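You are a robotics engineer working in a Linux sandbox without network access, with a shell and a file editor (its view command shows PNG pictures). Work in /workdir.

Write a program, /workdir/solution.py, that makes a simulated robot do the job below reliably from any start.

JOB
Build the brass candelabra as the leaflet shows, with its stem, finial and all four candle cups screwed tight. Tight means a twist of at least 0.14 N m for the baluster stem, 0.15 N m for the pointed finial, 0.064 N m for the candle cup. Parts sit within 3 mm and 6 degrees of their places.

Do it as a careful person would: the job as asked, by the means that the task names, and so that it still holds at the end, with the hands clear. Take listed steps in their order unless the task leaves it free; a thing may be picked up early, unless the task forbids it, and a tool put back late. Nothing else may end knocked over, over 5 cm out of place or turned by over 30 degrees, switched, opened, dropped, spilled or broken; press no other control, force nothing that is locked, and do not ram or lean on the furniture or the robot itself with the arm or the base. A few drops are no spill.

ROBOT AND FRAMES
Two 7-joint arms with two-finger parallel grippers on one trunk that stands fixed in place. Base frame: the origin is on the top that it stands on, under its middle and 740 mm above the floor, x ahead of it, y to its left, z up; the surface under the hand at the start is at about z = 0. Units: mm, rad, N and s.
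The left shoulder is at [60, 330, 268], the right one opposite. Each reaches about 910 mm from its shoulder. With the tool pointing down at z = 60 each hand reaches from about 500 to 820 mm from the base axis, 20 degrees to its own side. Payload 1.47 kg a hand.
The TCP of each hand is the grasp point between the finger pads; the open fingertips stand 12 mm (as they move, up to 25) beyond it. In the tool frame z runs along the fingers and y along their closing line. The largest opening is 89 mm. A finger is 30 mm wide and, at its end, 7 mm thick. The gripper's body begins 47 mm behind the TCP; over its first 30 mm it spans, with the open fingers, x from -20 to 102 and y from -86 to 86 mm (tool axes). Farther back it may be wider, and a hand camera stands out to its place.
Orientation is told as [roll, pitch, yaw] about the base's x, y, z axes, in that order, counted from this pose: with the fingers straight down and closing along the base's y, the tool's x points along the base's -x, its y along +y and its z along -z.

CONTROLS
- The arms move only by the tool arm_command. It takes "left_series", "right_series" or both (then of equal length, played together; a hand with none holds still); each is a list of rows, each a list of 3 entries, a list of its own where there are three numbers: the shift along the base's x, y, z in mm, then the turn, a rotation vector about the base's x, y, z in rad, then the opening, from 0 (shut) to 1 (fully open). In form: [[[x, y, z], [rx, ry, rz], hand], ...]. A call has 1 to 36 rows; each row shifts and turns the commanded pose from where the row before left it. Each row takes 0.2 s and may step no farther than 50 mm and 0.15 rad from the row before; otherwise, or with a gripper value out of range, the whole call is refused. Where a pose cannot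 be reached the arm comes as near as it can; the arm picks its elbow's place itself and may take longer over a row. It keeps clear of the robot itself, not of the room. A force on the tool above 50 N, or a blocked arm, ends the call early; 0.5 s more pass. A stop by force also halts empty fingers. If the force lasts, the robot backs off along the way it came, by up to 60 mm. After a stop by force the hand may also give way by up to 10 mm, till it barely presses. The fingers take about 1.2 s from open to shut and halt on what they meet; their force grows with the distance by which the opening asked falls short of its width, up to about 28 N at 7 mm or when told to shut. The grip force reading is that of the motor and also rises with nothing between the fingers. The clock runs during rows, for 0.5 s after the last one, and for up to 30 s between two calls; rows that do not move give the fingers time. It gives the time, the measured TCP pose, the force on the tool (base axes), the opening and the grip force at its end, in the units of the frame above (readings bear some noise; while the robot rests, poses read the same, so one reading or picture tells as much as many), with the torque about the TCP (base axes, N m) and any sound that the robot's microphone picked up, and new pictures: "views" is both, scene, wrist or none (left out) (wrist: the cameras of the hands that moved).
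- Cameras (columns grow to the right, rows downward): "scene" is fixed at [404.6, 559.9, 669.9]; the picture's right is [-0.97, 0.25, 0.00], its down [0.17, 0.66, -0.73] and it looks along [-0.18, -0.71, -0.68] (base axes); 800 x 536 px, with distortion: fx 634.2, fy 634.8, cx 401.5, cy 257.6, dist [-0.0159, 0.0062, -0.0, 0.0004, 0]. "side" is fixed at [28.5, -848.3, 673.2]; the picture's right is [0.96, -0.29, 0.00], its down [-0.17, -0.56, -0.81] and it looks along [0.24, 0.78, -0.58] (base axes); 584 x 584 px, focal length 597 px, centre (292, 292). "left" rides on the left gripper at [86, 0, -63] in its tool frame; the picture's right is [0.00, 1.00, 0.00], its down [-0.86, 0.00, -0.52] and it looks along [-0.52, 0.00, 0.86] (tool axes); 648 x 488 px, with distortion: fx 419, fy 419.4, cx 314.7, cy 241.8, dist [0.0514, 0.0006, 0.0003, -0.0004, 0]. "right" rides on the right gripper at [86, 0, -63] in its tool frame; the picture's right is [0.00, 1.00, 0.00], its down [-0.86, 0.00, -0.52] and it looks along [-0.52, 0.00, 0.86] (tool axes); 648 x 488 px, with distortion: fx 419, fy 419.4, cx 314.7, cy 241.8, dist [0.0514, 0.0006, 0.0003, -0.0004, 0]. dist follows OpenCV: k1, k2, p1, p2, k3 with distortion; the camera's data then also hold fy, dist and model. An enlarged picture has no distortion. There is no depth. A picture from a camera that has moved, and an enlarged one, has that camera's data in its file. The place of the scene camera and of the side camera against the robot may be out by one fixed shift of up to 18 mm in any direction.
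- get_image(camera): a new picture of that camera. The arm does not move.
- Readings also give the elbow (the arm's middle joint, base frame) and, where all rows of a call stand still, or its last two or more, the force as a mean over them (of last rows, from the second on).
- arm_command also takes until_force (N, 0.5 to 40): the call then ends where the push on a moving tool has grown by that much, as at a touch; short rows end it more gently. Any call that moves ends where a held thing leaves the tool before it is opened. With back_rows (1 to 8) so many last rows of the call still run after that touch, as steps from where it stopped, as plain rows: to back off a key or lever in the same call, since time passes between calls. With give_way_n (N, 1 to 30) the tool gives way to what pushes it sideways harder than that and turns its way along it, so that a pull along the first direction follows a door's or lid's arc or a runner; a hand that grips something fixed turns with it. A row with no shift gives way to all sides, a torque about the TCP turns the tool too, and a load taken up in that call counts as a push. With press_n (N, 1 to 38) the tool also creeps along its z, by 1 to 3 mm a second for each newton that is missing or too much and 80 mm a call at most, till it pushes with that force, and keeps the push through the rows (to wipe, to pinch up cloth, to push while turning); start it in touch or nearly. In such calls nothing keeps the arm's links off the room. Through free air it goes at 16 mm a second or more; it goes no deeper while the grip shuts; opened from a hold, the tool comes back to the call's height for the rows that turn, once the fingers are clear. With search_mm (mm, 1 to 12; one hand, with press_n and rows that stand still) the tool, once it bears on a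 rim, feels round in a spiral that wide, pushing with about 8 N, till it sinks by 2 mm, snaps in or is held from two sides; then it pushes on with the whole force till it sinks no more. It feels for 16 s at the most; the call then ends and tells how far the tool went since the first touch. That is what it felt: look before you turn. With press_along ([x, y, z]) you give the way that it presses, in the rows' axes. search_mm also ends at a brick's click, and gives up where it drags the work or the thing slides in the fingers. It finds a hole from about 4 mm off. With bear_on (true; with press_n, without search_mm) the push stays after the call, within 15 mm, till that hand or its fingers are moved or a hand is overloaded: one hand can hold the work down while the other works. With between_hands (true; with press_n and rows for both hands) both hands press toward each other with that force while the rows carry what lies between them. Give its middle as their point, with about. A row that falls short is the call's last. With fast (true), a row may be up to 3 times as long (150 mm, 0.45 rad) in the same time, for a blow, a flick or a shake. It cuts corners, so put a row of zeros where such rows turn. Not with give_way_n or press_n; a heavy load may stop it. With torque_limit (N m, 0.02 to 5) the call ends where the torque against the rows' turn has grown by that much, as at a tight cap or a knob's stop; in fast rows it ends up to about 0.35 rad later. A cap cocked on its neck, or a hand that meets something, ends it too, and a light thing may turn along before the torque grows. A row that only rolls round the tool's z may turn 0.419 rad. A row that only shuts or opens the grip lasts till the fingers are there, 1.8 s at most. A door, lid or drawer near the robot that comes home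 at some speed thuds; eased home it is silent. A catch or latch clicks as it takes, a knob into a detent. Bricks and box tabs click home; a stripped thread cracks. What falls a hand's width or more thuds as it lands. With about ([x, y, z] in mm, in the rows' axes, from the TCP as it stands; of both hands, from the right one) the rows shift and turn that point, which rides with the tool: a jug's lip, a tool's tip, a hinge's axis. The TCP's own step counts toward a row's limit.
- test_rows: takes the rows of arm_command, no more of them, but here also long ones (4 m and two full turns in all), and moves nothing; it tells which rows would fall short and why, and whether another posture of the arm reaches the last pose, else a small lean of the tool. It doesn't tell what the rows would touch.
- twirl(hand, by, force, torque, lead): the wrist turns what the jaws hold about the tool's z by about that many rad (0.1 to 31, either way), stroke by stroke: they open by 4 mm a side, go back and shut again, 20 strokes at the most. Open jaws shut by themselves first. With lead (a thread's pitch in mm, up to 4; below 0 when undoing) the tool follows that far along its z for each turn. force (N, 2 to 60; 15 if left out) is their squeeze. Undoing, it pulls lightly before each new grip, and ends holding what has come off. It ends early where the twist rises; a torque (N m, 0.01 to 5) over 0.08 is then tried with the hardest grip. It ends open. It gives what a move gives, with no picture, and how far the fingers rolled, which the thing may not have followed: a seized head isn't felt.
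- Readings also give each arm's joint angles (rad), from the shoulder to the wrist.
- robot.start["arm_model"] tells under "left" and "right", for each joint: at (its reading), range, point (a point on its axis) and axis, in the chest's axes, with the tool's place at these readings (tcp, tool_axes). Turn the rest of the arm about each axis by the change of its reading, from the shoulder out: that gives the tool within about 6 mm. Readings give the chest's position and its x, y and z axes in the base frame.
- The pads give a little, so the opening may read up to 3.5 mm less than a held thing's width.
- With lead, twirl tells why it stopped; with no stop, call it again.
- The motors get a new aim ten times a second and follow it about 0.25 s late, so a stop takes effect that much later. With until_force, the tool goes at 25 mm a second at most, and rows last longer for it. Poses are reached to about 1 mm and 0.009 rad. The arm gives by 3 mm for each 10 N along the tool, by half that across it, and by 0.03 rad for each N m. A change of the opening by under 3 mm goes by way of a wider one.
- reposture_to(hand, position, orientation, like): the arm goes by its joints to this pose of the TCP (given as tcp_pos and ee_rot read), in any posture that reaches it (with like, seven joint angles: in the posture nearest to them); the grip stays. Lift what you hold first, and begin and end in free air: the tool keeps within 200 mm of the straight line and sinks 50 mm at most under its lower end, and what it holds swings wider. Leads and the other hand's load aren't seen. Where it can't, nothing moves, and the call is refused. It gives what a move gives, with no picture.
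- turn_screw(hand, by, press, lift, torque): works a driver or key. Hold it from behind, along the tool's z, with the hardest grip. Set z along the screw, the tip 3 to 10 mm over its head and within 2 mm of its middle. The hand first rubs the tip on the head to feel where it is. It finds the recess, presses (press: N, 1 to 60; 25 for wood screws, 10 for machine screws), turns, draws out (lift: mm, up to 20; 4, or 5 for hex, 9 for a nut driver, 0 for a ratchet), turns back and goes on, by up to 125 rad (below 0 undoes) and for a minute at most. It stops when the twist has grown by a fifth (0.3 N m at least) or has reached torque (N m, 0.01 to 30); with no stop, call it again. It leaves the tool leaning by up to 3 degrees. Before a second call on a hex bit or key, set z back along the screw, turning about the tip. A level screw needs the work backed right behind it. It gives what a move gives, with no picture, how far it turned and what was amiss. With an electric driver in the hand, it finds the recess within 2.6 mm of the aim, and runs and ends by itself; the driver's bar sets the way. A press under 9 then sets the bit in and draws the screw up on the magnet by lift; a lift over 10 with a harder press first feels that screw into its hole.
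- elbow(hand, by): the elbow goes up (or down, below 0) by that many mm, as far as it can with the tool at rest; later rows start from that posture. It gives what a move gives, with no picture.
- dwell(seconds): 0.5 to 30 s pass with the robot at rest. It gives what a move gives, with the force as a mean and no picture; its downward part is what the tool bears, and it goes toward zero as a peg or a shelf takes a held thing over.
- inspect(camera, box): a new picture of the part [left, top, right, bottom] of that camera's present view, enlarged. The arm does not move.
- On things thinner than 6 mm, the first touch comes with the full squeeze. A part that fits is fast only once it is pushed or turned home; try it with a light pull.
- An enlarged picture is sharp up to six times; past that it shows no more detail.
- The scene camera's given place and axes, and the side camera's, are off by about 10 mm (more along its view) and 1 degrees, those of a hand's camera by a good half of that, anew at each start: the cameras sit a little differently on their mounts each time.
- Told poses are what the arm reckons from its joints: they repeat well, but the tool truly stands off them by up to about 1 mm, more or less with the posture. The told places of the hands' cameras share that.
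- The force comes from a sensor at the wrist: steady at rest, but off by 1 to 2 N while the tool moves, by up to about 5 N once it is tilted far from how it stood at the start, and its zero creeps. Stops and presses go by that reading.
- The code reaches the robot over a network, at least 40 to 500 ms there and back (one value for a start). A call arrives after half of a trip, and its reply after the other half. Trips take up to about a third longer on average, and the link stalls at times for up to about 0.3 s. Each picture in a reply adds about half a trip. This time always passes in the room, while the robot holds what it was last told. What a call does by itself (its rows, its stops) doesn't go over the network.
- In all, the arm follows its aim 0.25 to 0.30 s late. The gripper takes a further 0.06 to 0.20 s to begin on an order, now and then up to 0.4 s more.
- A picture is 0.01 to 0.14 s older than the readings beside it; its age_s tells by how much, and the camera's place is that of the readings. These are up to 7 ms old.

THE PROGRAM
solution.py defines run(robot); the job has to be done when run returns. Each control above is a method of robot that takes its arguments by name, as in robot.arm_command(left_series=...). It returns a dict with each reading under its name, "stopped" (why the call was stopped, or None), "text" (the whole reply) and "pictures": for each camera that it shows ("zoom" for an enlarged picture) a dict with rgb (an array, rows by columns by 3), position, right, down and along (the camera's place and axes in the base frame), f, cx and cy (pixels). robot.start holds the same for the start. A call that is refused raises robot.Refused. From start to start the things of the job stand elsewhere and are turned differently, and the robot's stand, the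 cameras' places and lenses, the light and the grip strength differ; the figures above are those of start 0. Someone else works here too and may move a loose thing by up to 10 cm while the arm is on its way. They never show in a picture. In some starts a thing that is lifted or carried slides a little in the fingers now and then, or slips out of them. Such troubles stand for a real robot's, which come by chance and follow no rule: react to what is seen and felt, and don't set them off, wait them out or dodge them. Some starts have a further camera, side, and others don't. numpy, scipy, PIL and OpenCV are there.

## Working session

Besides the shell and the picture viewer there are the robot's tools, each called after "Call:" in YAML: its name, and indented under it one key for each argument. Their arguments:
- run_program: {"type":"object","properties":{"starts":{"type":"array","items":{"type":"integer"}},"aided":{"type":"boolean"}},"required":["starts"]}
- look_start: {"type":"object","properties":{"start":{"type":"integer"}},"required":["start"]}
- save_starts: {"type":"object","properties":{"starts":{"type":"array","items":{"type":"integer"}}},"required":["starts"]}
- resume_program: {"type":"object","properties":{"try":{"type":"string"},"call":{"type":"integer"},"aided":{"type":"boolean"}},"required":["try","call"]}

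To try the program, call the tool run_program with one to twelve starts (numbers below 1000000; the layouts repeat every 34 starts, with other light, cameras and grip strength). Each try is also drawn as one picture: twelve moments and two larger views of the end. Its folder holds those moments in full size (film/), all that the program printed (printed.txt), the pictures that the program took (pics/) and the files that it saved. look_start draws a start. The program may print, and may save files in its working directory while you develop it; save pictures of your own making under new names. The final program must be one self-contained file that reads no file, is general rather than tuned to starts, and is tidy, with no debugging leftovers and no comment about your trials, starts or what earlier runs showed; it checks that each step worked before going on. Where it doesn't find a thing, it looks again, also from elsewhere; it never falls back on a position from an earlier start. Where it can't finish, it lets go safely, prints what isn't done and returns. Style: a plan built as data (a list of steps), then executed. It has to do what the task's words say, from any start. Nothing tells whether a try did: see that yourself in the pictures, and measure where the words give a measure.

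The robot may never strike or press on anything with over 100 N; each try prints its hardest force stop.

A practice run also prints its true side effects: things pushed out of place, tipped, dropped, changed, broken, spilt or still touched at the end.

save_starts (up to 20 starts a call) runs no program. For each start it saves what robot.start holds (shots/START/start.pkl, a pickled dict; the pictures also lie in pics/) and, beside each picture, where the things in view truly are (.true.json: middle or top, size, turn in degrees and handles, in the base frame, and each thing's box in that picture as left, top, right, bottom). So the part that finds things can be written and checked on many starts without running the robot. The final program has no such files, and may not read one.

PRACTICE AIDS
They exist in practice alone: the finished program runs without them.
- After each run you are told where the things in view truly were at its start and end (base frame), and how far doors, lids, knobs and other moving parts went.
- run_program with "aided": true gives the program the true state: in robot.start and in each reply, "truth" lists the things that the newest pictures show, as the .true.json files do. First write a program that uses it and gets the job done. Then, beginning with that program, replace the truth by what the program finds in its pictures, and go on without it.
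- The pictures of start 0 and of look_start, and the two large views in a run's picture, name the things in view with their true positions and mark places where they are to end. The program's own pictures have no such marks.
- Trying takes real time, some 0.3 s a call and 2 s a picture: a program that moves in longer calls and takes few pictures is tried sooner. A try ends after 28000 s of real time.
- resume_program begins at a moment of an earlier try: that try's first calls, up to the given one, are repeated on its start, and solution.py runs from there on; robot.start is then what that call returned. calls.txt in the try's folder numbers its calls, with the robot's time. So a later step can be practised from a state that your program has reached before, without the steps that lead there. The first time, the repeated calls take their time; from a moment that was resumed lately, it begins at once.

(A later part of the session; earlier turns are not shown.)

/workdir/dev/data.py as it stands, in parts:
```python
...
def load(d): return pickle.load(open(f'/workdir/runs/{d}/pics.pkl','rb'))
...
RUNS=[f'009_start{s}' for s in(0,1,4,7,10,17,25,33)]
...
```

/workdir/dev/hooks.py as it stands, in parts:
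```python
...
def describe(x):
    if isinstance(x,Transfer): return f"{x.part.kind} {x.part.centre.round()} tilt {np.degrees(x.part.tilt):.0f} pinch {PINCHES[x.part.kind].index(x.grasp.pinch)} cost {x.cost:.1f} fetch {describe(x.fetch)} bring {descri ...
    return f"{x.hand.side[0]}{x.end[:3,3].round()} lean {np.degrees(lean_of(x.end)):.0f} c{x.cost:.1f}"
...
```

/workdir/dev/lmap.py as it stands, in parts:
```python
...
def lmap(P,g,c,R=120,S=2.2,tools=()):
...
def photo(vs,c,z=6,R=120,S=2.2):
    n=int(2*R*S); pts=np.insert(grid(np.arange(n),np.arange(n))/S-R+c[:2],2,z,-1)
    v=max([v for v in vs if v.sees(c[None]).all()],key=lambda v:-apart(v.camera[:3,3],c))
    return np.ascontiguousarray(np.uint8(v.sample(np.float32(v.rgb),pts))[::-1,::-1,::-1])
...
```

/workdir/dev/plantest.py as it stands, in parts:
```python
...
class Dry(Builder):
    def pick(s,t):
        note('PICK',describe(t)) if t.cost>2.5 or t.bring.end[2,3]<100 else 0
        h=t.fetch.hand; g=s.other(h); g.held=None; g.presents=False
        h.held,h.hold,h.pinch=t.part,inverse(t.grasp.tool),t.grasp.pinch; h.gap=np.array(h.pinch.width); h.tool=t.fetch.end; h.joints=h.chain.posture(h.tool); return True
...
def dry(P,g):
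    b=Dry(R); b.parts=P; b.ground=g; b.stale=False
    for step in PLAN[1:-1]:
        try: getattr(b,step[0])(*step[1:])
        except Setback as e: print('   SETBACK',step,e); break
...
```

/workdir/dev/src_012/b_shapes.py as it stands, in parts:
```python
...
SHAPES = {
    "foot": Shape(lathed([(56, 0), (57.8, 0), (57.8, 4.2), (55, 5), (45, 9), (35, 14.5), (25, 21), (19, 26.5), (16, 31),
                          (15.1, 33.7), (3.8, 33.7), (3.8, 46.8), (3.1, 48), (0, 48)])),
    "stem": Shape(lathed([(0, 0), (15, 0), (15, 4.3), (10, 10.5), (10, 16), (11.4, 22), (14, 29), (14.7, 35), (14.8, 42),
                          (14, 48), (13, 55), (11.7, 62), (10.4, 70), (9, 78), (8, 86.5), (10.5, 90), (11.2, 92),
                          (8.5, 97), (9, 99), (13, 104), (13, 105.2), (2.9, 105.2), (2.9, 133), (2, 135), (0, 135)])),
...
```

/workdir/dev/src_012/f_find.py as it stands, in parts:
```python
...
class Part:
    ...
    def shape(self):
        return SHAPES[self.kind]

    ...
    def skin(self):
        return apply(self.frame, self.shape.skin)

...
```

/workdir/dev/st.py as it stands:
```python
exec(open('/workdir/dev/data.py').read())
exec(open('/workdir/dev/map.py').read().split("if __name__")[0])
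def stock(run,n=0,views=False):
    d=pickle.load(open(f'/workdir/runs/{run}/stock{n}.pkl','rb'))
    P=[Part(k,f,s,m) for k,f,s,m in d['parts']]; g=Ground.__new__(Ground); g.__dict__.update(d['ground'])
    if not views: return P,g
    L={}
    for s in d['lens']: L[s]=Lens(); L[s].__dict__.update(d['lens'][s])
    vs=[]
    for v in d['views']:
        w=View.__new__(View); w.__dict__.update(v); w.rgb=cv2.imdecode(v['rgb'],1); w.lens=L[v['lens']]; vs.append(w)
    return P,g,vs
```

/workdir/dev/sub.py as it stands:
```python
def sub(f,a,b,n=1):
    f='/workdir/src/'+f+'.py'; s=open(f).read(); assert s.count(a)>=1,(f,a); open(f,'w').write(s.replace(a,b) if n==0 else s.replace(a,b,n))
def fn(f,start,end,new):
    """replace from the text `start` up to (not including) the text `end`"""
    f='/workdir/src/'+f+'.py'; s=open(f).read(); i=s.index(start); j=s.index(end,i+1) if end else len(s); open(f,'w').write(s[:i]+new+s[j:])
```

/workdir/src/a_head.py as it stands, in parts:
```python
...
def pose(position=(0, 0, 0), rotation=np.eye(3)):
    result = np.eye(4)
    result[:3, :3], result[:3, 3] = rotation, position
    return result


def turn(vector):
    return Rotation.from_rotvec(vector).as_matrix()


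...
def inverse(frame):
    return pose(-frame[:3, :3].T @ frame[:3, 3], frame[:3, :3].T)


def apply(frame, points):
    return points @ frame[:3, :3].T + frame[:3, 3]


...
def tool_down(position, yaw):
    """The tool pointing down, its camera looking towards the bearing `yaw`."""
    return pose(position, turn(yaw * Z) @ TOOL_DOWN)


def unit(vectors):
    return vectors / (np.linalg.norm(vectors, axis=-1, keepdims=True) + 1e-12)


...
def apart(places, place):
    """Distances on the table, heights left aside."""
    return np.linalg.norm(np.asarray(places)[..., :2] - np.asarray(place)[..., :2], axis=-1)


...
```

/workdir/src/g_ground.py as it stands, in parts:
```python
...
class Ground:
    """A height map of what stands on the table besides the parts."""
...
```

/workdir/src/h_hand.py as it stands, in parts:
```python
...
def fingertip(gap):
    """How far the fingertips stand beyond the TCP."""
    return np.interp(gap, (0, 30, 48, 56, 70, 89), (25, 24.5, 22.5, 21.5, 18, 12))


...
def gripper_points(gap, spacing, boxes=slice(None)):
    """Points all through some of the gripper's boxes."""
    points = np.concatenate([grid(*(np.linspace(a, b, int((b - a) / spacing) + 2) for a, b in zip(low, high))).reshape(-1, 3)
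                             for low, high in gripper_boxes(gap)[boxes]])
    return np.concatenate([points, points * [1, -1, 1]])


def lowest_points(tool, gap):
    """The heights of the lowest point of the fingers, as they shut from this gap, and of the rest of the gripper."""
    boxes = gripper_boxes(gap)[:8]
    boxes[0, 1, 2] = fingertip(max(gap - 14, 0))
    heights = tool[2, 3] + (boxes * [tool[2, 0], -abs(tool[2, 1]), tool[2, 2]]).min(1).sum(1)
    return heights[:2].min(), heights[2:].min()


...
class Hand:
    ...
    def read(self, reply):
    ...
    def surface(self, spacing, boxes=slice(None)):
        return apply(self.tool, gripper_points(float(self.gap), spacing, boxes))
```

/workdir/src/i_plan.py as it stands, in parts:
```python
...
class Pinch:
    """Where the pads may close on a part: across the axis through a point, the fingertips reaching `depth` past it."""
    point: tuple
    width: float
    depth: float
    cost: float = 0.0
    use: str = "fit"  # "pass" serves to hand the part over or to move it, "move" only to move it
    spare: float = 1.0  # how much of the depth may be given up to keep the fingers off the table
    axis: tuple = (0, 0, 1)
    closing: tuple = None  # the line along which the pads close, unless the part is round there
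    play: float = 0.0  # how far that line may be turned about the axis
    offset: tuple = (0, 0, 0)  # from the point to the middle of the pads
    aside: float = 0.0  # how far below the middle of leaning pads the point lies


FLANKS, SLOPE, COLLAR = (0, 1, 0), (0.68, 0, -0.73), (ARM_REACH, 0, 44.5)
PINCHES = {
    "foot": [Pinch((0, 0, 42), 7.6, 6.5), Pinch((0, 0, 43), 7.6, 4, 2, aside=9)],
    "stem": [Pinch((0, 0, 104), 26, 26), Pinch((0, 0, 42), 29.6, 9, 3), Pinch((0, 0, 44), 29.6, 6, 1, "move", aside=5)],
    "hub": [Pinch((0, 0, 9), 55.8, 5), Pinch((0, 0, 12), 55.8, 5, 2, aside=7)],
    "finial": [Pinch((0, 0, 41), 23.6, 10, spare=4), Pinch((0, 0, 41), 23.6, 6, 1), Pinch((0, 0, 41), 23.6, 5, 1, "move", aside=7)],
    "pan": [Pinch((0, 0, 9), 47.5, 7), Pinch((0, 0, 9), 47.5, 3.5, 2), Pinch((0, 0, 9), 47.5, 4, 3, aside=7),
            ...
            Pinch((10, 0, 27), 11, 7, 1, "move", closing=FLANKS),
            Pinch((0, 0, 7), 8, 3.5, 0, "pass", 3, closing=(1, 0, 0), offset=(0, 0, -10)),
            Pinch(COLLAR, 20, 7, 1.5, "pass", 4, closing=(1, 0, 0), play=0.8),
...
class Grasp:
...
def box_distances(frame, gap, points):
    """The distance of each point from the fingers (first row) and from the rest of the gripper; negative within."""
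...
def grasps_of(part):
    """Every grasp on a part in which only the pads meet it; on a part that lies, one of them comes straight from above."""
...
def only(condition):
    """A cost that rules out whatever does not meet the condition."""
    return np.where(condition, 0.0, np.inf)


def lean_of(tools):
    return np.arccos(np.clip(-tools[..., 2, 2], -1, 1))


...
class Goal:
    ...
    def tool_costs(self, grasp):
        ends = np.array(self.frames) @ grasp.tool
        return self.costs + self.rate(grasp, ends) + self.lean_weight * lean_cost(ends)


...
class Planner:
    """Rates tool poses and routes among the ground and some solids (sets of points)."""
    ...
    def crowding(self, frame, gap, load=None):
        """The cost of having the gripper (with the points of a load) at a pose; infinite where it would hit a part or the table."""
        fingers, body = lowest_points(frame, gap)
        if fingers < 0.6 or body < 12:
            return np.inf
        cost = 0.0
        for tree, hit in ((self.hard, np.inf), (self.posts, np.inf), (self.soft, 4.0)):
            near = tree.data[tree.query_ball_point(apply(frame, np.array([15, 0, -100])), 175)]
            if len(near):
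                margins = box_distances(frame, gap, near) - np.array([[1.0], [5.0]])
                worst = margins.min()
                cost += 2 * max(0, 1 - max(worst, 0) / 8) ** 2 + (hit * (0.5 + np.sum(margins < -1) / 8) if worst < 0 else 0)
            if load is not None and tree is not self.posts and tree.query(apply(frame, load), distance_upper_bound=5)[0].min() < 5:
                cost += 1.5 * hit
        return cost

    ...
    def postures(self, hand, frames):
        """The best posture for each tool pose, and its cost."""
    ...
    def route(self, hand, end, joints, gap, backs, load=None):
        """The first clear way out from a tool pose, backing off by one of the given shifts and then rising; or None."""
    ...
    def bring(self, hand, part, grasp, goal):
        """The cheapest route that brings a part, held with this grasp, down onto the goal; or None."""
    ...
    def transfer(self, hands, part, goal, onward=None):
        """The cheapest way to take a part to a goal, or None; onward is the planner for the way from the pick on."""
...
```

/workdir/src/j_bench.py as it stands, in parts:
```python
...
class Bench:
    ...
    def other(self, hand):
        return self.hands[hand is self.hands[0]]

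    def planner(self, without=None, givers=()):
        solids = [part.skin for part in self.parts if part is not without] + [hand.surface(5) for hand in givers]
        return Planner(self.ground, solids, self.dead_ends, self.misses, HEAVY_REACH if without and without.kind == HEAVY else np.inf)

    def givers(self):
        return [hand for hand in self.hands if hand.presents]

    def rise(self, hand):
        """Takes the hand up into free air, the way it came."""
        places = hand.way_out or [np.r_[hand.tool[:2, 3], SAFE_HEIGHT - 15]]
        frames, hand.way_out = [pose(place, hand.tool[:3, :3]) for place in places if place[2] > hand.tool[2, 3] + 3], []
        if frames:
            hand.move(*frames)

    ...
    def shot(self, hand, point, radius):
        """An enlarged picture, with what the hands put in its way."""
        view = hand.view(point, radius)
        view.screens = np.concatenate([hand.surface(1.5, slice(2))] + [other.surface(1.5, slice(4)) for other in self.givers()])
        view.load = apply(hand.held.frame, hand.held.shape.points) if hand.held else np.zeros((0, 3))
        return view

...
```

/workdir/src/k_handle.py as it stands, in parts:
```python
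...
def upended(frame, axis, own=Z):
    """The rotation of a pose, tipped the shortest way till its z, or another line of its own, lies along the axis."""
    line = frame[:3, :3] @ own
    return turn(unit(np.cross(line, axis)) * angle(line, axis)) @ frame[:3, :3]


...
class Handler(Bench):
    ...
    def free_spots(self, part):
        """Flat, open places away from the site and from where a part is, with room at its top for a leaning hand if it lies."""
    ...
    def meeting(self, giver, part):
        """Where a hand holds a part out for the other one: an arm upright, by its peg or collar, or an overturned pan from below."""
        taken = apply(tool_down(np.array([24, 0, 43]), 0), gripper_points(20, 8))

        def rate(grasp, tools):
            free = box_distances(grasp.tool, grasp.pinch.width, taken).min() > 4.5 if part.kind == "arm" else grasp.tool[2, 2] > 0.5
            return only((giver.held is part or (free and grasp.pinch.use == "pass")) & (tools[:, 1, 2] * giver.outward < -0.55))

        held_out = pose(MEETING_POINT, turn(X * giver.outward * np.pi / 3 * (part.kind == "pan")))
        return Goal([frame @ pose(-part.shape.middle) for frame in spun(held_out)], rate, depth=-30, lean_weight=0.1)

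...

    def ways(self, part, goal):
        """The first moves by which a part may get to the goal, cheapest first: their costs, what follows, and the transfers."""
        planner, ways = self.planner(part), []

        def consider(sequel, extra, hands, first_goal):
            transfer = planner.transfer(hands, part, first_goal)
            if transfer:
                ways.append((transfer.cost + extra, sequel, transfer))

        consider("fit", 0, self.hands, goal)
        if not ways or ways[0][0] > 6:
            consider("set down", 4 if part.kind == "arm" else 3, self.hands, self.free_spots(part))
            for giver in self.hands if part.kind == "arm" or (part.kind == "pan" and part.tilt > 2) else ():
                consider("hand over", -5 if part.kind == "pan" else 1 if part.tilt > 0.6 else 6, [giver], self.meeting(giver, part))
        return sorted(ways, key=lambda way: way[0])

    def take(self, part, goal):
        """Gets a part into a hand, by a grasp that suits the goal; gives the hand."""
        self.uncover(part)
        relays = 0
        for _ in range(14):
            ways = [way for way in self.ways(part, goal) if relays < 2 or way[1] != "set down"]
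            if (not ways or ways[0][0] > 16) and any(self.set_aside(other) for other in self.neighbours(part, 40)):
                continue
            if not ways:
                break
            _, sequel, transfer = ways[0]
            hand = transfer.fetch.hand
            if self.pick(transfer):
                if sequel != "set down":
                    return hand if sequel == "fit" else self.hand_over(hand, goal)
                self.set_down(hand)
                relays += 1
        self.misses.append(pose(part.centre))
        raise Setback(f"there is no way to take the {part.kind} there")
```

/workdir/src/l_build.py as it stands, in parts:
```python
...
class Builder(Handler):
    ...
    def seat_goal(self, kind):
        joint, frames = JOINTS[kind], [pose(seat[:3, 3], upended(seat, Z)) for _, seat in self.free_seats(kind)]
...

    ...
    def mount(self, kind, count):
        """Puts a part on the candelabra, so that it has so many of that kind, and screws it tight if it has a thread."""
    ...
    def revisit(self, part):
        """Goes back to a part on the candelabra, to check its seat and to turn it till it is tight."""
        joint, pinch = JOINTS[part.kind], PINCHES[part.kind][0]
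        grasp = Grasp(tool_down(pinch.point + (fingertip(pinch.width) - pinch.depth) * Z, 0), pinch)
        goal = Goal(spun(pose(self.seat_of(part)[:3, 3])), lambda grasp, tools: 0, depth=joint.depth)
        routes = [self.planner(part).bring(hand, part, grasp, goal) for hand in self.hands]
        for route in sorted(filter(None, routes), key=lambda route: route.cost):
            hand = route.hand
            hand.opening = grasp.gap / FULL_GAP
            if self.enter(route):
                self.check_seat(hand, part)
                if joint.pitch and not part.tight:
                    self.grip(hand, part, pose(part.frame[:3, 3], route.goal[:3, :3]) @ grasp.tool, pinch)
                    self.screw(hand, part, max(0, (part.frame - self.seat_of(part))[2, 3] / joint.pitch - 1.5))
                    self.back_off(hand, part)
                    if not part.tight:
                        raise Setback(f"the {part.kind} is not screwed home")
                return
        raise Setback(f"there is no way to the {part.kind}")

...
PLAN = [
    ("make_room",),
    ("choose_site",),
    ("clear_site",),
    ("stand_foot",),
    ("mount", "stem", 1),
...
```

```bash
cd /workdir && cat > dev/dry2.py <<'E'
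import sys
__name__='x'
exec(open('/workdir/dev/plantest.py').read())
def scene(d):
    if d.startswith('009'):
        P=pickle.load(open(f'/workdir/runs/{d}/parts.pkl','rb')); g=pickle.load(open(f'/workdir/runs/{d}/ground.pkl','rb'))
        g.elbow_room=g.STEP*ndimage.distance_transform_edt(~(np.pad(np.zeros_like(g.heights[:-1,1:-1]>0),((0,1),(1,1)),constant_values=True)|ndimage.binary_opening(g.heights>130,iterations=2)))
        return P,g
    s=pickle.load(open(f'/workdir/runs/{d}/stock0.pkl','rb'))
    g=Ground.__new__(Ground); g.__dict__.update(s['ground']); return [Part(k,f,u,m) for k,f,u,m in s['parts']],g
ALL=RUNS+['011_start6']+[f'012_start{s}' for s in (106,110,112,119,123)]
if sys.argv[1] in '01':
  for d in (sys.argv[2:] or ALL[int(sys.argv[1])::2]):
    print(d); t0=time.time(); dry(*scene(d)); print('  ',round(time.time()-t0),'s',flush=True)
E
sed -i 's/if t.cost>2.5 or t.bring.end\[2,3\]<100 else 0/if t.cost>3.5 or t.bring.end[2,3]<100 or t.bring.end[2,3]>290 else 0/' dev/plantest.py
(timeout 550 python3 dev/dry2.py 0 > /tmp/d0.txt 2>&1 &  timeout 550 python3 dev/dry2.py 1 > /tmp/d1.txt 2>&1; wait); cat /tmp/d0.txt /tmp/d1.txt | sed 's/  */ /g; s/\. / /g; s/\.\]/]/g' | cut -c1-150
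```

```text
009_start0
 SITE [247.84 -24.51 24.05] 4.3104463 [260 4] 2.666088
 PICK cup [397 -56 21] tilt 0 pinch 0 cost 1.1 fetch l[397 -56 45] lean 0 c0.0 bring l[ 340 -200 45] lean 0 c1.1
 PICK foot [248 -25 24] tilt 0 pinch 0 cost 0.0 fetch l[248 -25 60] lean 0 c0.0 bring l[260 4 60] lean 0 c0.0
 PICK arm [102 24 41] tilt 21 pinch 4 cost 7.0 fetch l[109 46 84] lean 15 c0.1 bring l[473 316 62] lean 15 c4.9
 PICK pan [ 158 -319 21] tilt 0 pinch 0 cost 6.6 fetch l[ 166 -320 38] lean 30 c2.0 bring l[197 -67 208] lean 30 c1.3
 15 s
009_start4
 SITE [388.3 2.49 24.08] 2.5 [344 28] 1.7556008
 PICK foot [388 2 24] tilt 0 pinch 0 cost 0.0 fetch l[388 2 60] lean 0 c0.0 bring l[344 28 60] lean 0 c0.0
 PICK arm [490 73 29] tilt 0 pinch 0 cost 4.2 fetch r[491 68 42] lean 30 c0.2 bring r[465 323 42] lean 30 c2.0
 PICK arm [174 215 12] tilt 74 pinch 3 cost 6.5 fetch r[149 178 30] lean 15 c0.2 bring r[437 356 32] lean 24 c4.6
 PICK arm [460 320 9] tilt 82 pinch 4 cost 4.0 fetch l[484 294 30] lean 15 c0.2 bring l[407 -11 349] lean 97 c1.4
 PICK arm [237 296 35] tilt 10 pinch 0 cost 5.3 fetch r[230 305 47] lean 6 c2.9 bring r[468 325 43] lean 15 c1.7
 26 s
009_start10
 SITE [234.97 280.7 24.05] 9.37036 [428 412] 3.6672804
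 PICK foot [235 281 24] tilt 0 pinch 1 cost 4.5 fetch l[233 284 66] lean 15 c1.3 bring l[425 414 65] lean 15 c0.4
 PICK arm [378 278 12] tilt 112 pinch 3 cost 6.1 fetch r[371 322 39] lean 31 c1.0 bring r[363 206 28] lean 0 c4.2
 PICK arm [285 477 34] tilt 1 pinch 1 cost 10.9 fetch l[269 482 55] lean 1 c1.5 bring l[456 440 190] lean 0 c0.0
 PICK arm [380 160 9] tilt 82 pinch 4 cost 4.1 fetch l[404 134 30] lean 15 c0.2 bring l[407 -11 349] lean 97 c1.4
 SETBACK ('mount', 'arm', 2) the other hand cannot take the part over
 15 s
009_start25
 SITE [ 274.87 -140.13 24.09] 4.0 [ 296 -116] 2.6603801
 PICK foot [ 275 -140 24] tilt 0 pinch 0 cost 0.0 fetch l[ 275 -140 60] lean 0 c0.0 bring l[ 296 -116 60] lean 0 c0.0
 PICK cup [ 188 -409 21] tilt 0 pinch 0 cost 4.5 fetch r[ 189 -414 43] lean 30 c1.1 bring r[306 241 43] lean 30 c1.9
 12 s
011_start6
 SITE [346.21 -76.45 24.08] 2.5 [346.21 -76.45] 2.5
 PICK arm [465 -58 29] tilt 1 pinch 0 cost 3.2 fetch l[457 -47 44] lean 1 c0.8 bring l[272 633 44] lean 0 c2.4
 PICK cup [312 26 21] tilt 0 pinch 0 cost 1.1 fetch l[312 26 45] lean 0 c0.0 bring l[460 280 45] lean 0 c1.1
 PICK arm [435 178 35] tilt 9 pinch 0 cost 3.8 fetch l[444 164 47] lean 9 c0.1 bring l[316 -46 183] lean 0 c1.1
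 PICK arm [164 211 29] tilt 1 pinch 0 cost 5.4 fetch l[164 217 42] lean 30 c1.2 bring l[497 455 42] lean 30 c2.8
 19 s
012_start110
 SITE [317.21 138.6 24.08] 3.5 [320 208] 3.4988837
 PICK foot [317 139 24] tilt 0 pinch 0 cost 0.0 fetch r[317 139 60] lean 0 c0.0 bring r[320 208 60] lean 0 c0.0
 PICK arm [135 244 29] tilt 1 pinch 4 cost 10.1 fetch r[162 262 62] lean 14 c2.0 bring r[414 0 62] lean 15 c6.6
 PICK arm [213 368 8] tilt 81 pinch 4 cost 6.5 fetch l[233 405 32] lean 14 c1.6 bring l[414 -2 354] lean 81 c1.1
 17 s
012_start119
 SITE [321.64 46.19 24.18] 3.0 [356 64] 1.6935035
 PICK foot [322 46 24] tilt 0 pinch 0 cost 0.0 fetch l[322 46 61] lean 0 c0.0 bring l[356 64 60] lean 0 c0.0
 PICK arm [348 -75 18] tilt 57 pinch 5 cost 8.9 fetch r[362 -44 44] lean 1 c0.0 bring r[521 329 31] lean 25 c5.4
 PICK arm [500 360 9] tilt 82 pinch 4 cost 4.0 fetch l[524 334 30] lean 15 c0.1 bring l[407 -11 349] lean 97 c1.4
 PICK cup [ 135 -245 21] tilt 0 pinch 0 cost 2.2 fetch l[ 137 -243 44] lean 15 c0.3 bring l[ 201 -123 44] lean 15 c0.8
 14 s
009_start1
 SITE [319.84 -48.79 24.04] 0.0 [319.84 -48.79] 0.0
 PICK arm [ 77 125 8] tilt 83 pinch 5 cost 4.0 fetch r[ 76 159 27] lean 0 c0.6 bring r[407 11 345] lean 83 c1.3
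 11 s
009_start7
 SITE [144.93 67.84 24.14] 11.809436 [260 64] 2.0756638
 PICK foot [145 68 24] tilt 0 pinch 0 cost 0.0 fetch r[145 68 61] lean 0 c0.0 bring r[260 64 60] lean 0 c0.0
 PICK arm [336 -84 16] tilt 71 pinch 3 cost 5.9 fetch l[ 314 -129 28] lean 8 c0.0 bring l[457 254 32] lean 11 c4.5
 PICK finial [ 145 -279 34] tilt 0 pinch 0 cost 4.2 fetch l[ 152 -277 54] lean 30 c0.3 bring l[ 345 -145 54] lean 30 c1.7
 PICK arm [187 241 35] tilt 0 pinch 1 cost 9.3 fetch r[195 226 56] lean 0 c2.5 bring r[294 44 190] lean 0 c0.0
 PICK arm [460 300 9] tilt 82 pinch 4 cost 3.9 fetch r[453 335 30] lean 15 c0.1 bring r[359 -37 349] lean 97 c1.3
 22 s
009_start17
 SITE [322.19 46.5 24.06] 3.0 [356 64] 1.6903707
 PICK foot [322 47 24] tilt 0 pinch 0 cost 0.0 fetch l[322 47 60] lean 0 c0.0 bring l[356 64 60] lean 0 c0.0
 PICK arm [349 -75 18] tilt 57 pinch 5 cost 9.0 fetch r[363 -44 44] lean 1 c0.0 bring r[521 330 31] lean 25 c5.3
 PICK arm [500 360 9] tilt 82 pinch 4 cost 4.0 fetch l[524 334 30] lean 15 c0.1 bring l[407 -11 349] lean 97 c1.4
 PICK cup [ 135 -244 21] tilt 0 pinch 0 cost 2.1 fetch l[ 137 -242 44] lean 15 c0.2 bring l[ 201 -123 44] lean 15 c0.8
 14 s
009_start33
 SITE [188.45 -67.7 24.06] 7.6193833 [248 -68] 3.118532
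 PICK cup [334 -79 21] tilt 0 pinch 0 cost 0.7 fetch l[334 -79 45] lean 0 c0.0 bring l[420 60 45] lean 0 c0.7
 PICK foot [188 -68 24] tilt 0 pinch 0 cost 0.0 fetch l[188 -68 60] lean 0 c0.0 bring l[248 -68 60] lean 0 c0.0
 PICK arm [468 178 29] tilt 1 pinch 4 cost 5.5 fetch l[472 212 63] lean 1 c0.0 bring l[514 300 63] lean 0 c3.9
 PICK arm [357 259 12] tilt 78 pinch 5 cost 5.1 fetch r[358 300 32] lean 17 c0.2 bring r[361 -38 358] lean 93 c1.3
 PICK arm [370 0 335] tilt 0 pinch 1 cost 4.7 fetch l[382 12 356] lean 0 c0.0 bring l[ 268 -103 190] lean 0 c0.0
 PICK pan [ 149 -258 20] tilt 0 pinch 0 cost 5.1 fetch l[ 153 -256 39] lean 15 c2.8 bring l[ 170 -116 210] lean 15 c0.6
 PICK pan [ 177 -333 20] tilt 0 pinch 0 cost 5.8 fetch r[ 184 -334 38] lean 30 c1.0 bring r[206 19 208] lean 30 c1.3
 21 s
012_start106
 SITE [388.02 2.94 24.52] 2.5 [344 28] 1.7532831
 PICK foot [388 3 25] tilt 0 pinch 0 cost 0.0 fetch r[388 3 61] lean 0 c0.0 bring r[344 28 60] lean 0 c0.0
 PICK arm [174 215 13] tilt 73 pinch 3 cost 6.0 fetch r[148 178 30] lean 15 c0.2 bring r[437 356 31] lean 24 c4.6
 PICK arm [460 320 9] tilt 82 pinch 4 cost 4.0 fetch l[484 294 30] lean 15 c0.2 bring l[407 -11 349] lean 97 c1.4
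 PICK arm [237 296 35] tilt 10 pinch 0 cost 5.3 fetch r[230 305 47] lean 5 c3.0 bring r[468 325 43] lean 15 c1.7
 20 s
012_start112
 SITE [234.79 279.76 24.03] 9.354927 [428 412] 3.670654
 PICK foot [235 280 24] tilt 0 pinch 1 cost 4.4 fetch l[233 283 66] lean 15 c1.3 bring l[425 414 65] lean 15 c0.4
 PICK arm [378 277 12] tilt 112 pinch 3 cost 6.2 fetch r[372 322 39] lean 31 c1.1 bring r[363 206 28] lean 0 c4.2
 PICK arm [286 476 35] tilt 1 pinch 1 cost 12.2 fetch l[269 482 56] lean 1 c1.3 bring l[456 440 190] lean 0 c0.0
 PICK arm [380 160 9] tilt 82 pinch 4 cost 4.1 fetch l[404 134 30] lean 15 c0.2 bring l[407 -11 349] lean 97 c1.4
 SETBACK ('mount', 'arm', 2) the other hand cannot take the part over
 14 s
012_start123
 SITE [341.44 -56.26 24.06] 3.0 [284 -20] 1.8396508
 PICK foot [341 -56 24] tilt 0 pinch 0 cost 0.0 fetch l[341 -56 60] lean 0 c0.0 bring l[284 -20 60] lean 0 c0.0
 PICK arm [129 206 29] tilt 0 pinch 0 cost 6.4 fetch l[124 207 42] lean 30 c1.6 bring l[495 443 42] lean 30 c3.4
 PICK arm [473 312 12] tilt 93 pinch 3 cost 2.8 fetch l[425 318 36] lean 2 c0.0 bring l[413 -1 302] lean 93 c1.3
 PICK cup [445 -85 21] tilt 0 pinch 0 cost 4.3 fetch r[445 -85 45] lean 0 c4.0 bring r[238 -98 232] lean 0 c0.0
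 19 s
```

```bash
cd /workdir && cat > /tmp/e3.py <<'E'
exec(open('/workdir/dev/sub.py').read())
fn('j_bench','    def planner(self','    def rise(','''    def planner(self, without=None, grippers=()):
        solids = [part.skin for part in self.parts if part is not without] + list(grippers)
        return Planner(self.ground, solids, self.dead_ends, self.misses, HEAVY_REACH if without and without.kind == HEAVY else np.inf)

    def giver(self, spacing=5, boxes=slice(None)):
        """The points of a gripper that holds a part out, if there is one."""
        return [hand.surface(spacing, boxes) for hand in self.hands if hand.presents]

''')
sub('j_bench',"[other.surface(1.5, slice(4)) for other in self.givers()]","self.giver(1.5, slice(4))")
sub('j_bench',"self.givers()","self.giver()",0)
sub('k_handle',"self.givers()","self.giver()",0)
fn('k_handle','    def ways(','    def take(','''    def ways(self, part, goal):
        """The first moves by which a part may get to the goal, cheapest first: their costs, what follows, and the transfers."""
        planner, ways = self.planner(part), []
        if transfer := planner.transfer(self.hands, part, goal):
            ways.append((transfer.cost, "fit", transfer))
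        if not ways or ways[0][0] > 6:
            if transfer := planner.transfer(self.hands, part, self.free_spots(part)):
                ways.append((transfer.cost + (4 if part.kind == "arm" else 3), "set down", transfer))
            for giver in self.hands if part.kind == "arm" or (part.kind == "pan" and part.tilt > 2) else ():
                if transfer := planner.transfer([giver], part, self.meeting(giver, part)):
                    at_meeting = self.planner(part, [apply(transfer.bring.end, gripper_points(transfer.grasp.pinch.width, 5))])
                    if onward := at_meeting.transfer([self.other(giver)], Part(part.kind, transfer.bring.goal), goal, planner):
                        extra = -8 if part.kind == "pan" else -1 if part.tilt > 0.6 else 4
                        ways.append((transfer.cost + onward.cost + extra, "hand over", transfer))
        return sorted(ways, key=lambda way: way[0])

''')
E
python3 /tmp/e3.py; cat > /tmp/t.py <<'E'
import sys; sys.argv=['x','9']
exec(open('/workdir/dev/dry2.py').read())
p=Part('arm',pose((400,100,4),upended(np.eye(4),Z,unit(Y+0.14*Z)))); p.frame[2,3]-=p.skin[:,2].min()
taken = apply(tool_down(np.array([24, 0, 43]), 0), gripper_points(20, 8))
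for g in grasps_of(p):
    T=p.frame@g.tool
    if lean_of(T)<0.6 and g.tool[:3,1]@[1,0,0.01]>0: print(PINCHES['arm'].index(g.pinch),round(np.degrees(lean_of(T))),'c%.1f'%g.cost,'low%.1f'%lowest_points(T,g.gap)[0],'free%.1f'%box_distances(g.tool,g.pinch.width,taken).min(),end=' | ')
E
python3 /tmp/t.py; cat dev/lmap.py
```

```text
3 0 c0.0 low1.2 free2.6 | 3 15 c0.6 low1.2 free-3.4 | 4 0 c1.5 low2.9 free-1.1 | 4 15 c2.3 low1.2 free-8.4 | 4 15 c2.3 low1.2 free7.1 | 5 0 c2.0 low2.9 free-3.4 | 5 15 c2.0 low1.4 free-7.4 | 5 30 c2.4 low1.2 free-14.1 | 5 30 c2.4 low1.2 free7.7 | 5 15 c2.0 low1.4 free3.5 | 7 30 c3.2 low1.2 free-12.1 | 7 30 c3.2 low1.2 free-5.7 | 8 8 c4.2 low1.2 free0.0 | exec(open('/workdir/dev/st.py').read())
def lmap(P,g,c,R=120,S=2.2,tools=()):
    n=int(2*R*S); pts=grid(np.arange(n),np.arange(n))/S-R+c[:2]
    h=g.at(g.heights,pts); im=cv2.applyColorMap(np.uint8(np.clip(h/44*255,0,255)),cv2.COLORMAP_TURBO); im[h==0]=(60,90,60)
    px=lambda p:((np.asarray(p)[...,:2]-c[:2]+R)*S).astype(int)[...,::-1]
    for p in P:
        for q in px(p.skin): cv2.circle(im,tuple(q.tolist()),1,(255,255,255),-1)
    for t,gap in tools:
        for q in px(apply(t,gripper_points(gap,3,slice(1)))): cv2.circle(im,tuple(q.tolist()),1,(0,0,0),-1)
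    return np.ascontiguousarray(im[::-1,::-1])
def photo(vs,c,z=6,R=120,S=2.2):
    n=int(2*R*S); pts=np.insert(grid(np.arange(n),np.arange(n))/S-R+c[:2],2,z,-1)
    v=max([v for v in vs if v.sees(c[None]).all()],key=lambda v:-apart(v.camera[:3,3],c))
    return np.ascontiguousarray(np.uint8(v.sample(np.float32(v.rgb),pts))[::-1,::-1,::-1])
if __name__=='__main__':
    A=[];B=[]
    for run,c in (('012_start123',(476,317,10)),('012_start106',(173,215,10)),('012_start110',(211,368,10))):
        P,g,vs=stock(run,0,True); c=np.array(c,float); A.append(lmap(P,g,c)); B.append(photo(vs,c))
    cv2.imwrite('/workdir/view/a.png',np.vstack([np.hstack(A),np.hstack(B)]))
```

```bash
cd /workdir && cat > /tmp/e4.py <<'E'
exec(open('/workdir/dev/sub.py').read())
sub('i_plan',"offset=(0, 0, -10))","offset=(0, 0, -12))")
fn('k_handle','        taken = apply(tool_down','        held_out =','''        takers = [apply(pinch.from_above(), gripper_points(20, 8)) for pinch in PINCHES["arm"][:2]]

        def rate(grasp, tools):
            if giver.held is part:
                cost = 0
            elif grasp.pinch.use != "pass":
                cost = np.inf
            elif part.kind == "arm":
                deep, shallow = (box_distances(grasp.tool, grasp.pinch.width, points).min() > 4 for points in takers)
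                cost = only(shallow) + 2 * (not deep)
            else:
                cost = only(grasp.tool[2, 2] > 0.5)
            return cost + only(tools[:, 1, 2] * giver.outward < -0.55)

''')
sub('i_plan','''    aside: float = 0.0  # how far below the middle of leaning pads the point lies
''','''    aside: float = 0.0  # how far below the middle of leaning pads the point lies

    def from_above(self):
        return tool_down(self.point + (fingertip(self.width) - self.depth) * Z, 0)
''')
sub('l_build',"Grasp(tool_down(pinch.point + (fingertip(pinch.width) - pinch.depth) * Z, 0), pinch)","Grasp(pinch.from_above(), pinch)")
E
grep -q "from_above" src/i_plan.py || python3 /tmp/e4.py; grep -n "def giver\|at_meeting" src/*.py | head; cat > /tmp/t.py <<'E'
exec(open('/workdir/dev/lmap.py').read().split("if __name__")[0])
A=[];B=[]
for run,c in (('012_start112',(286,476,10)),('012_start106',(237,296,10)),('012_start110',(135,244,10))):
    P,g,vs=stock(run,0,True); c=np.array(c,float); A.append(lmap(P,g,c,100,2.4)); B.append(photo(vs,c,6,100,2.4))
cv2.imwrite('/workdir/view/a.png',np.vstack([np.hstack(A),np.hstack(B)]))
E
python3 /tmp/t.py
```

```text
src/j_bench.py:32:    def giver(self, spacing=5, boxes=slice(None)):
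src/k_handle.py:230:                    at_meeting = self.planner(part, [apply(transfer.bring.end, gripper_points(transfer.grasp.pinch.width, 5))])
src/k_handle.py:231:                    if onward := at_meeting.transfer([self.other(giver)], Part(part.kind, transfer.bring.goal), goal, planner):
```

View /workdir/view/a.png

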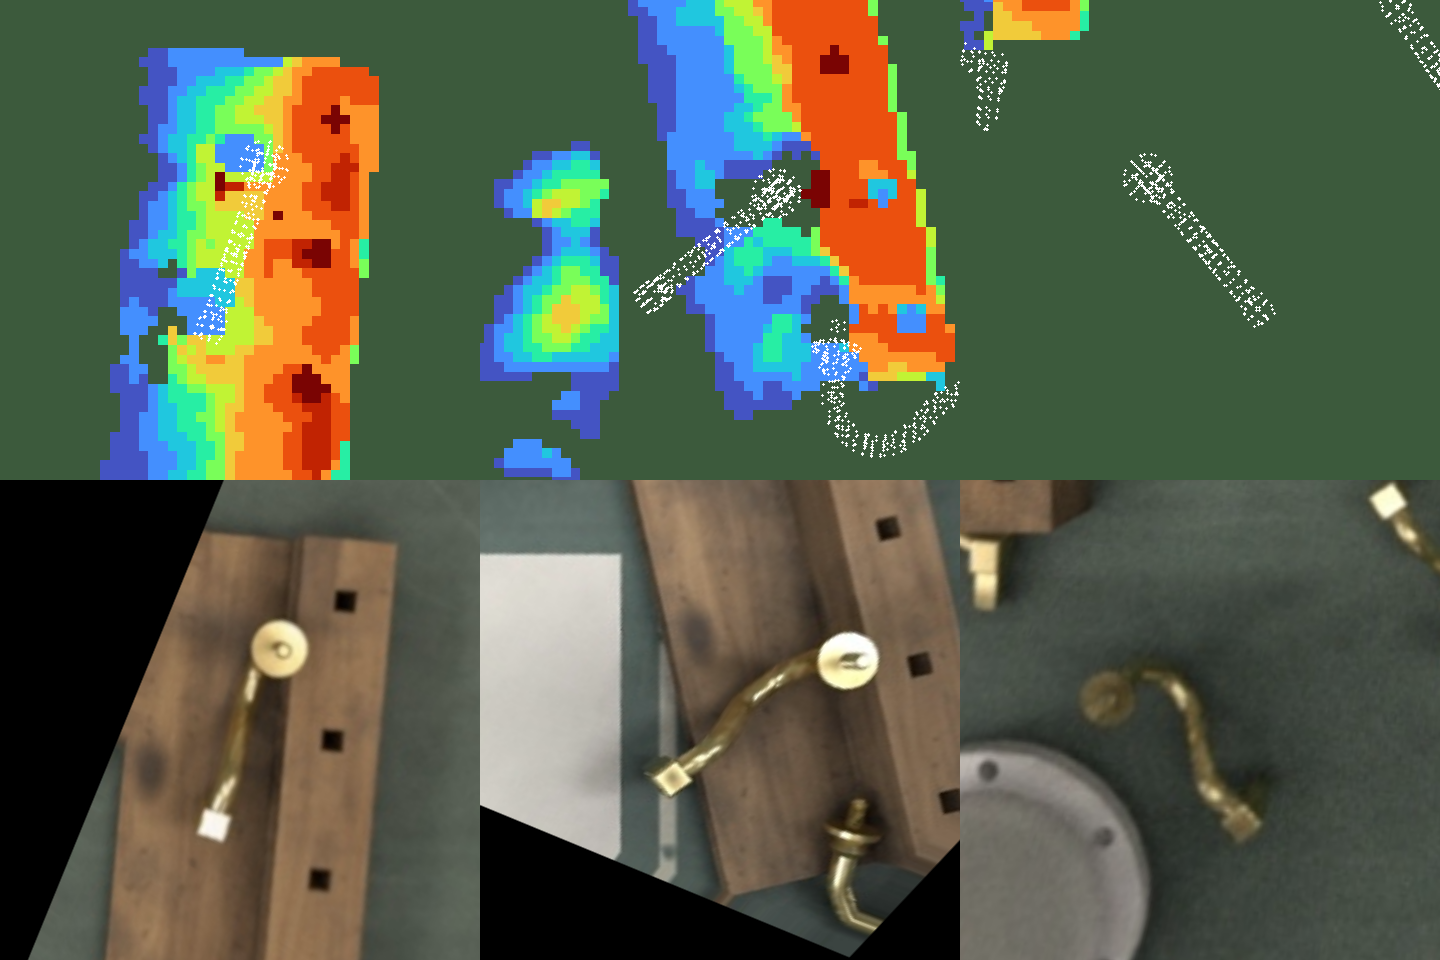

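```bash
cd /workdir && sed -i 's/(self.soft, 4.0)/(self.soft, 2.5)/; s/cost += 1.5 \* hit/cost += 2.5 * hit/' src/i_plan.py && cat > dev/near.py <<'E'
import sys; seed=int(sys.argv[1]); mode=sys.argv[2]; sys.argv=['x','9']
exec(open('/workdir/dev/dry2.py').read())
rng=np.random.default_rng(seed)
_n=note
for trial in range(12):
    P,g=scene('009_start25'); b=Dry(R); b.parts=[p for p in P if p.kind in('foot','stem','hub','finial')]; b.ground=g; b.stale=False
    g.points=g.points[apart(g.points,(60,330))>260]
    note=lambda *a:None
    for step in PLAN[1:7]: getattr(b,step[0])(*step[1:])
    out=[]; note=lambda *a: out.append(a[1]) if a[0]=='PICK' else 0
    while True:
        d,be,yaw=rng.uniform(112,165),rng.uniform(-1.4,0.8),rng.uniform(0,7)
        Rm=turn(Z*yaw)@(upended(np.eye(4),Z,unit(rng.choice([-1,1])*Y+0.14*Z)) if mode=='flat' else np.eye(3))
        p=Part('arm',pose(np.r_[60+d*np.cos(be),330+d*np.sin(be),0]-Rm@SHAPES['arm'].middle,Rm)); p.frame[2,3]-=p.skin[:,2].min()
        if apart(p.skin,(60,330)).min()>75: break
    b.parts.append(p); t0=time.time()
    try: b.mount('arm',1); res='ok'
    except Setback as e: res=str(e)
    import re
    print('d%.0f b%.0f y%.0f'%(d,np.degrees(be),np.degrees(yaw)),res,'%.0fs'%(time.time()-t0),' > '.join('p%s c%s %s%s/%s'%re.search(r'pinch (\d) cost ([\d.]+) fetch (.).*? lean (\d+) .*lean (\d+)',o).groups() for o in out),flush=True)
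E
(timeout 560 python3 dev/near.py 0 flat > /tmp/d0.txt 2>&1 &  timeout 560 python3 dev/near.py 1 up > /tmp/d1.txt 2>&1; wait); cat /tmp/d0.txt; echo; cat /tmp/d1.txt
```

```text
d146 b-46 y16 ok 3s p3 c1.3 r0/82
d155 b35 y243 there is no way to take the arm there 6s p3 c9.4 l30/30 > p3 c4.5 l0/0
d151 b-12 y375 ok 3s p4 c5.2 r15/97
d151 b-58 y346 ok 3s p3 c2.2 r0/82
d128 b-27 y11 ok 5s p5 c8.5 r0/0 > p4 c3.9 r15/97
d119 b4 y260 ok 7s p4 c9.9 r15/15 > p3 c4.5 l0/0 > p3 c3.6 r15/67
d132 b45 y393 ok 2s p5 c8.2 l30/112
d148 b2 y276 ok 3s p4 c5.5 r15/97
d119 b11 y211 there is no way to take the arm there 6s p3 c9.9 r30/30 > p3 c4.2 r0/0
d128 b-19 y357 ok 3s p4 c6.6 r15/97
d131 b-8 y129 ok 5s p3 c9.5 l30/30 > p5 c7.8 r45/127
d143 b-38 y157 ok 3s p3 c2.3 r0/82

d139 b40 y58 ok 8s p0 c7.4 l30/30
d162 b-41 y170 ok 1s 
d156 b-29 y220 ok 8s p2 c4.3 r15/15
d129 b19 y122 ok 8s p0 c5.4 r30/30
d136 b-63 y162 ok 0s 
d123 b-47 y301 ok 8s p0 c6.1 r15/15
d127 b-19 y393 ok 8s p0 c5.7 l30/30
d163 b11 y217 ok 7s p0 c4.4 l15/15
d127 b-60 y389 ok 9s p4 c8.1 r15/15
d139 b-66 y250 ok 8s p0 c4.8 r15/15
d153 b-3 y368 ok 8s p0 c6.1 r15/15
d143 b-47 y337 ok 8s p2 c5.0 r15/15
```

```bash
cd /workdir && cat > /tmp/t.py <<'E'
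import sys; sys.argv=['x','9']
exec(open('/workdir/dev/dry2.py').read())
P,g=scene('009_start25'); b=Dry(R); b.parts=[p for p in P if p.kind in('foot','stem','hub','finial')]; b.ground=g; b.stale=False
note=lambda *a:None
for step in PLAN[1:7]: getattr(b,step[0])(*step[1:])
goal=b.seat_goal('arm'); print(b.site)
for side in (1,-1):
  for yaw in (0,1.5,3,4.5):
    Rm=turn(Z*yaw)@upended(np.eye(4),Z,unit(side*Y+0.14*Z)); p=Part('arm',pose(np.r_[330,200,0]-Rm@SHAPES['arm'].middle,Rm)); p.frame[2,3]-=p.skin[:,2].min()-1.5*(yaw>2)
    b.parts.append(p); pl=b.planner(p); s=''
    for giver in b.hands:
        t=pl.transfer([giver],p,b.meeting(giver,p))
        if t:
            am=b.planner(p,[apply(t.bring.end,gripper_points(t.grasp.pinch.width,5))]); o=am.transfer([b.other(giver)],Part('arm',t.bring.goal),goal,pl)
            s+=f" {giver.side[0]} p{PINCHES['arm'].index(t.grasp.pinch)} c{t.cost:.1f} cam{t.grasp.tool[2,0]:.1f} -> "+(f"p{PINCHES['arm'].index(o.grasp.pinch)} c{o.cost:.1f}" if o else 'None')
        else: s+=' none'
    print(side,yaw,s); b.parts.pop()
E
python3 /tmp/t.py
```

```text
[ 274.87 -140.13]
1 0  l p3 c2.5 cam1.0 -> None r p3 c1.3 cam1.0 -> None
1 1.5  l p4 c5.1 cam1.0 -> None r p4 c4.3 cam1.0 -> p0 c1.9
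1 3  l p4 c4.6 cam1.0 -> p0 c2.0 r p4 c4.0 cam1.0 -> p0 c2.0
1 4.5  l p3 c1.5 cam-1.0 -> p0 c1.8 r p3 c1.1 cam1.0 -> None
-1 0  l p4 c4.4 cam1.0 -> p0 c1.9 r p4 c4.3 cam1.0 -> p0 c1.9
-1 1.5  l p4 c5.0 cam-1.0 -> p0 c1.9 r p4 c4.3 cam1.0 -> p0 c1.9
-1 3  l p3 c1.3 cam1.0 -> None r p3 c1.3 cam-1.0 -> p0 c1.8
-1 4.5  l p3 c2.3 cam1.0 -> None r p3 c1.1 cam1.0 -> None
```

```bash
cd /workdir && cat >> /tmp/t.py <<'E'
Rm=upended(np.eye(4),Z,unit(Y+0.14*Z)); p=Part('arm',pose(np.r_[330,200,0]-Rm@SHAPES['arm'].middle,Rm)); p.frame[2,3]-=p.skin[:,2].min()
b.parts.append(p); pl=b.planner(p); giver=b.hands[1]; t=pl.transfer([giver],p,b.meeting(giver,p)); print(describe(t)); print(t.bring.end)
pts=apply(t.bring.end,gripper_points(t.grasp.pinch.width,5)); am=b.planner(p,[pts]); q=Part('arm',t.bring.goal)
for gr in grasps_of(q):
    T=q.frame@gr.tool
    if gr.pinch.use=='fit' and lean_of(T)<0.1:
        j,c=am.postures(b.hands[0],[T]); print(box_distances(T,gr.gap,pts).min(1),am.crowding(T,gr.gap),c,am.route(b.hands[0],T,j[0],gr.gap,[130*Z],apply(inverse(gr.tool),q.shape.skin[:150])) is not None, goal.tool_costs(gr))
E
sed -i 's/for side in (1,-1):/for side in ():/' /tmp/t.py; python3 /tmp/t.py
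```

```text
[ 274.87 -140.13]
arm [330. 200.   8.] tilt 82 pinch 3 cost 1.3 fetch r[292. 233.  26.] lean 0 c0.2 bring r[413.  11. 305.] lean 82 c1.1
[[ -0.1    0.71  -0.7  413.05]
 [  0.1    0.71   0.7   10.79]
 [  0.99   0.    -0.14 304.53]
 [  0.     0.     0.     1.  ]]
[4.49 4.85] inf [0.] False [0. 0. 0. 0.]
[4.49 4.85] inf [0.] False [0. 0. 0. 0.]
[10.36  4.85] inf [0.] False [0. 0. 0. 0.]
[10.36  4.85] inf [0.] False [0. 0. 0. 0.]
```

```bash
cd /workdir && cat > /tmp/e5.py <<'E'
exec(open('/workdir/dev/sub.py').read())
sub('k_handle',"(box_distances(grasp.tool, grasp.pinch.width, points).min() > 4 for points in takers)","(all(box_distances(grasp.tool, grasp.pinch.width, points).min(1) > (4, 10)) for points in takers)")
E
python3 /tmp/e5.py; (timeout 560 python3 dev/near.py 0 flat > /tmp/d0.txt 2>&1 &  timeout 560 python3 dev/near.py 2 flat > /tmp/d1.txt 2>&1; wait); cat /tmp/d0.txt; echo; cat /tmp/d1.txt
```

```text
d146 b-46 y16 ok 3s p3 c1.3 r0/82
d155 b35 y243 ok 4s p3 c9.4 l30/30 > p3 c1.3 l0/82
d151 b-12 y375 ok 3s p4 c7.2 r15/97
d151 b-58 y346 ok 3s p3 c2.2 r0/82
d128 b-27 y11 ok 5s p5 c8.5 r0/0 > p3 c4.0 l15/67
d119 b4 y260 ok 4s p4 c9.9 r15/15 > p3 c1.3 l0/82
d132 b45 y393 ok 2s p5 c10.2 l30/112
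d148 b2 y276 ok 3s p4 c7.5 r15/97
d119 b11 y211 ok 4s p3 c9.9 r30/30 > p4 c5.0 r15/82
d128 b-19 y357 ok 3s p4 c8.6 r15/97
d131 b-8 y129 ok 4s p3 c9.5 l30/30 > p3 c1.9 l0/82
d143 b-38 y157 ok 2s p3 c2.3 r0/82

d126 b-43 y327 ok 3s p4 c7.2 r15/97
d144 b12 y75 ok 3s p5 c8.7 l30/112
d120 b-26 y268 ok 3s p4 c8.1 r15/97
d134 b-0 y388 ok 4s p5 c8.7 r15/15 > p3 c1.3 l0/82
d133 b-57 y139 ok 2s p3 c1.3 r0/82
d139 b32 y311 ok 2s p5 c9.5 l30/112
d161 b-21 y278 ok 4s p4 c6.6 r0/0 > p4 c4.8 r15/82
d148 b27 y258 ok 3s p5 c9.5 r30/112
d134 b-15 y238 ok 4s p5 c8.7 r15/15 > p3 c1.3 l0/82
d135 b32 y246 ok 3s p5 c11.6 r60/142
d156 b-17 y278 ok 3s p4 c7.0 r15/97
d140 b-53 y40 ok 3s p3 c1.3 r0/82
```

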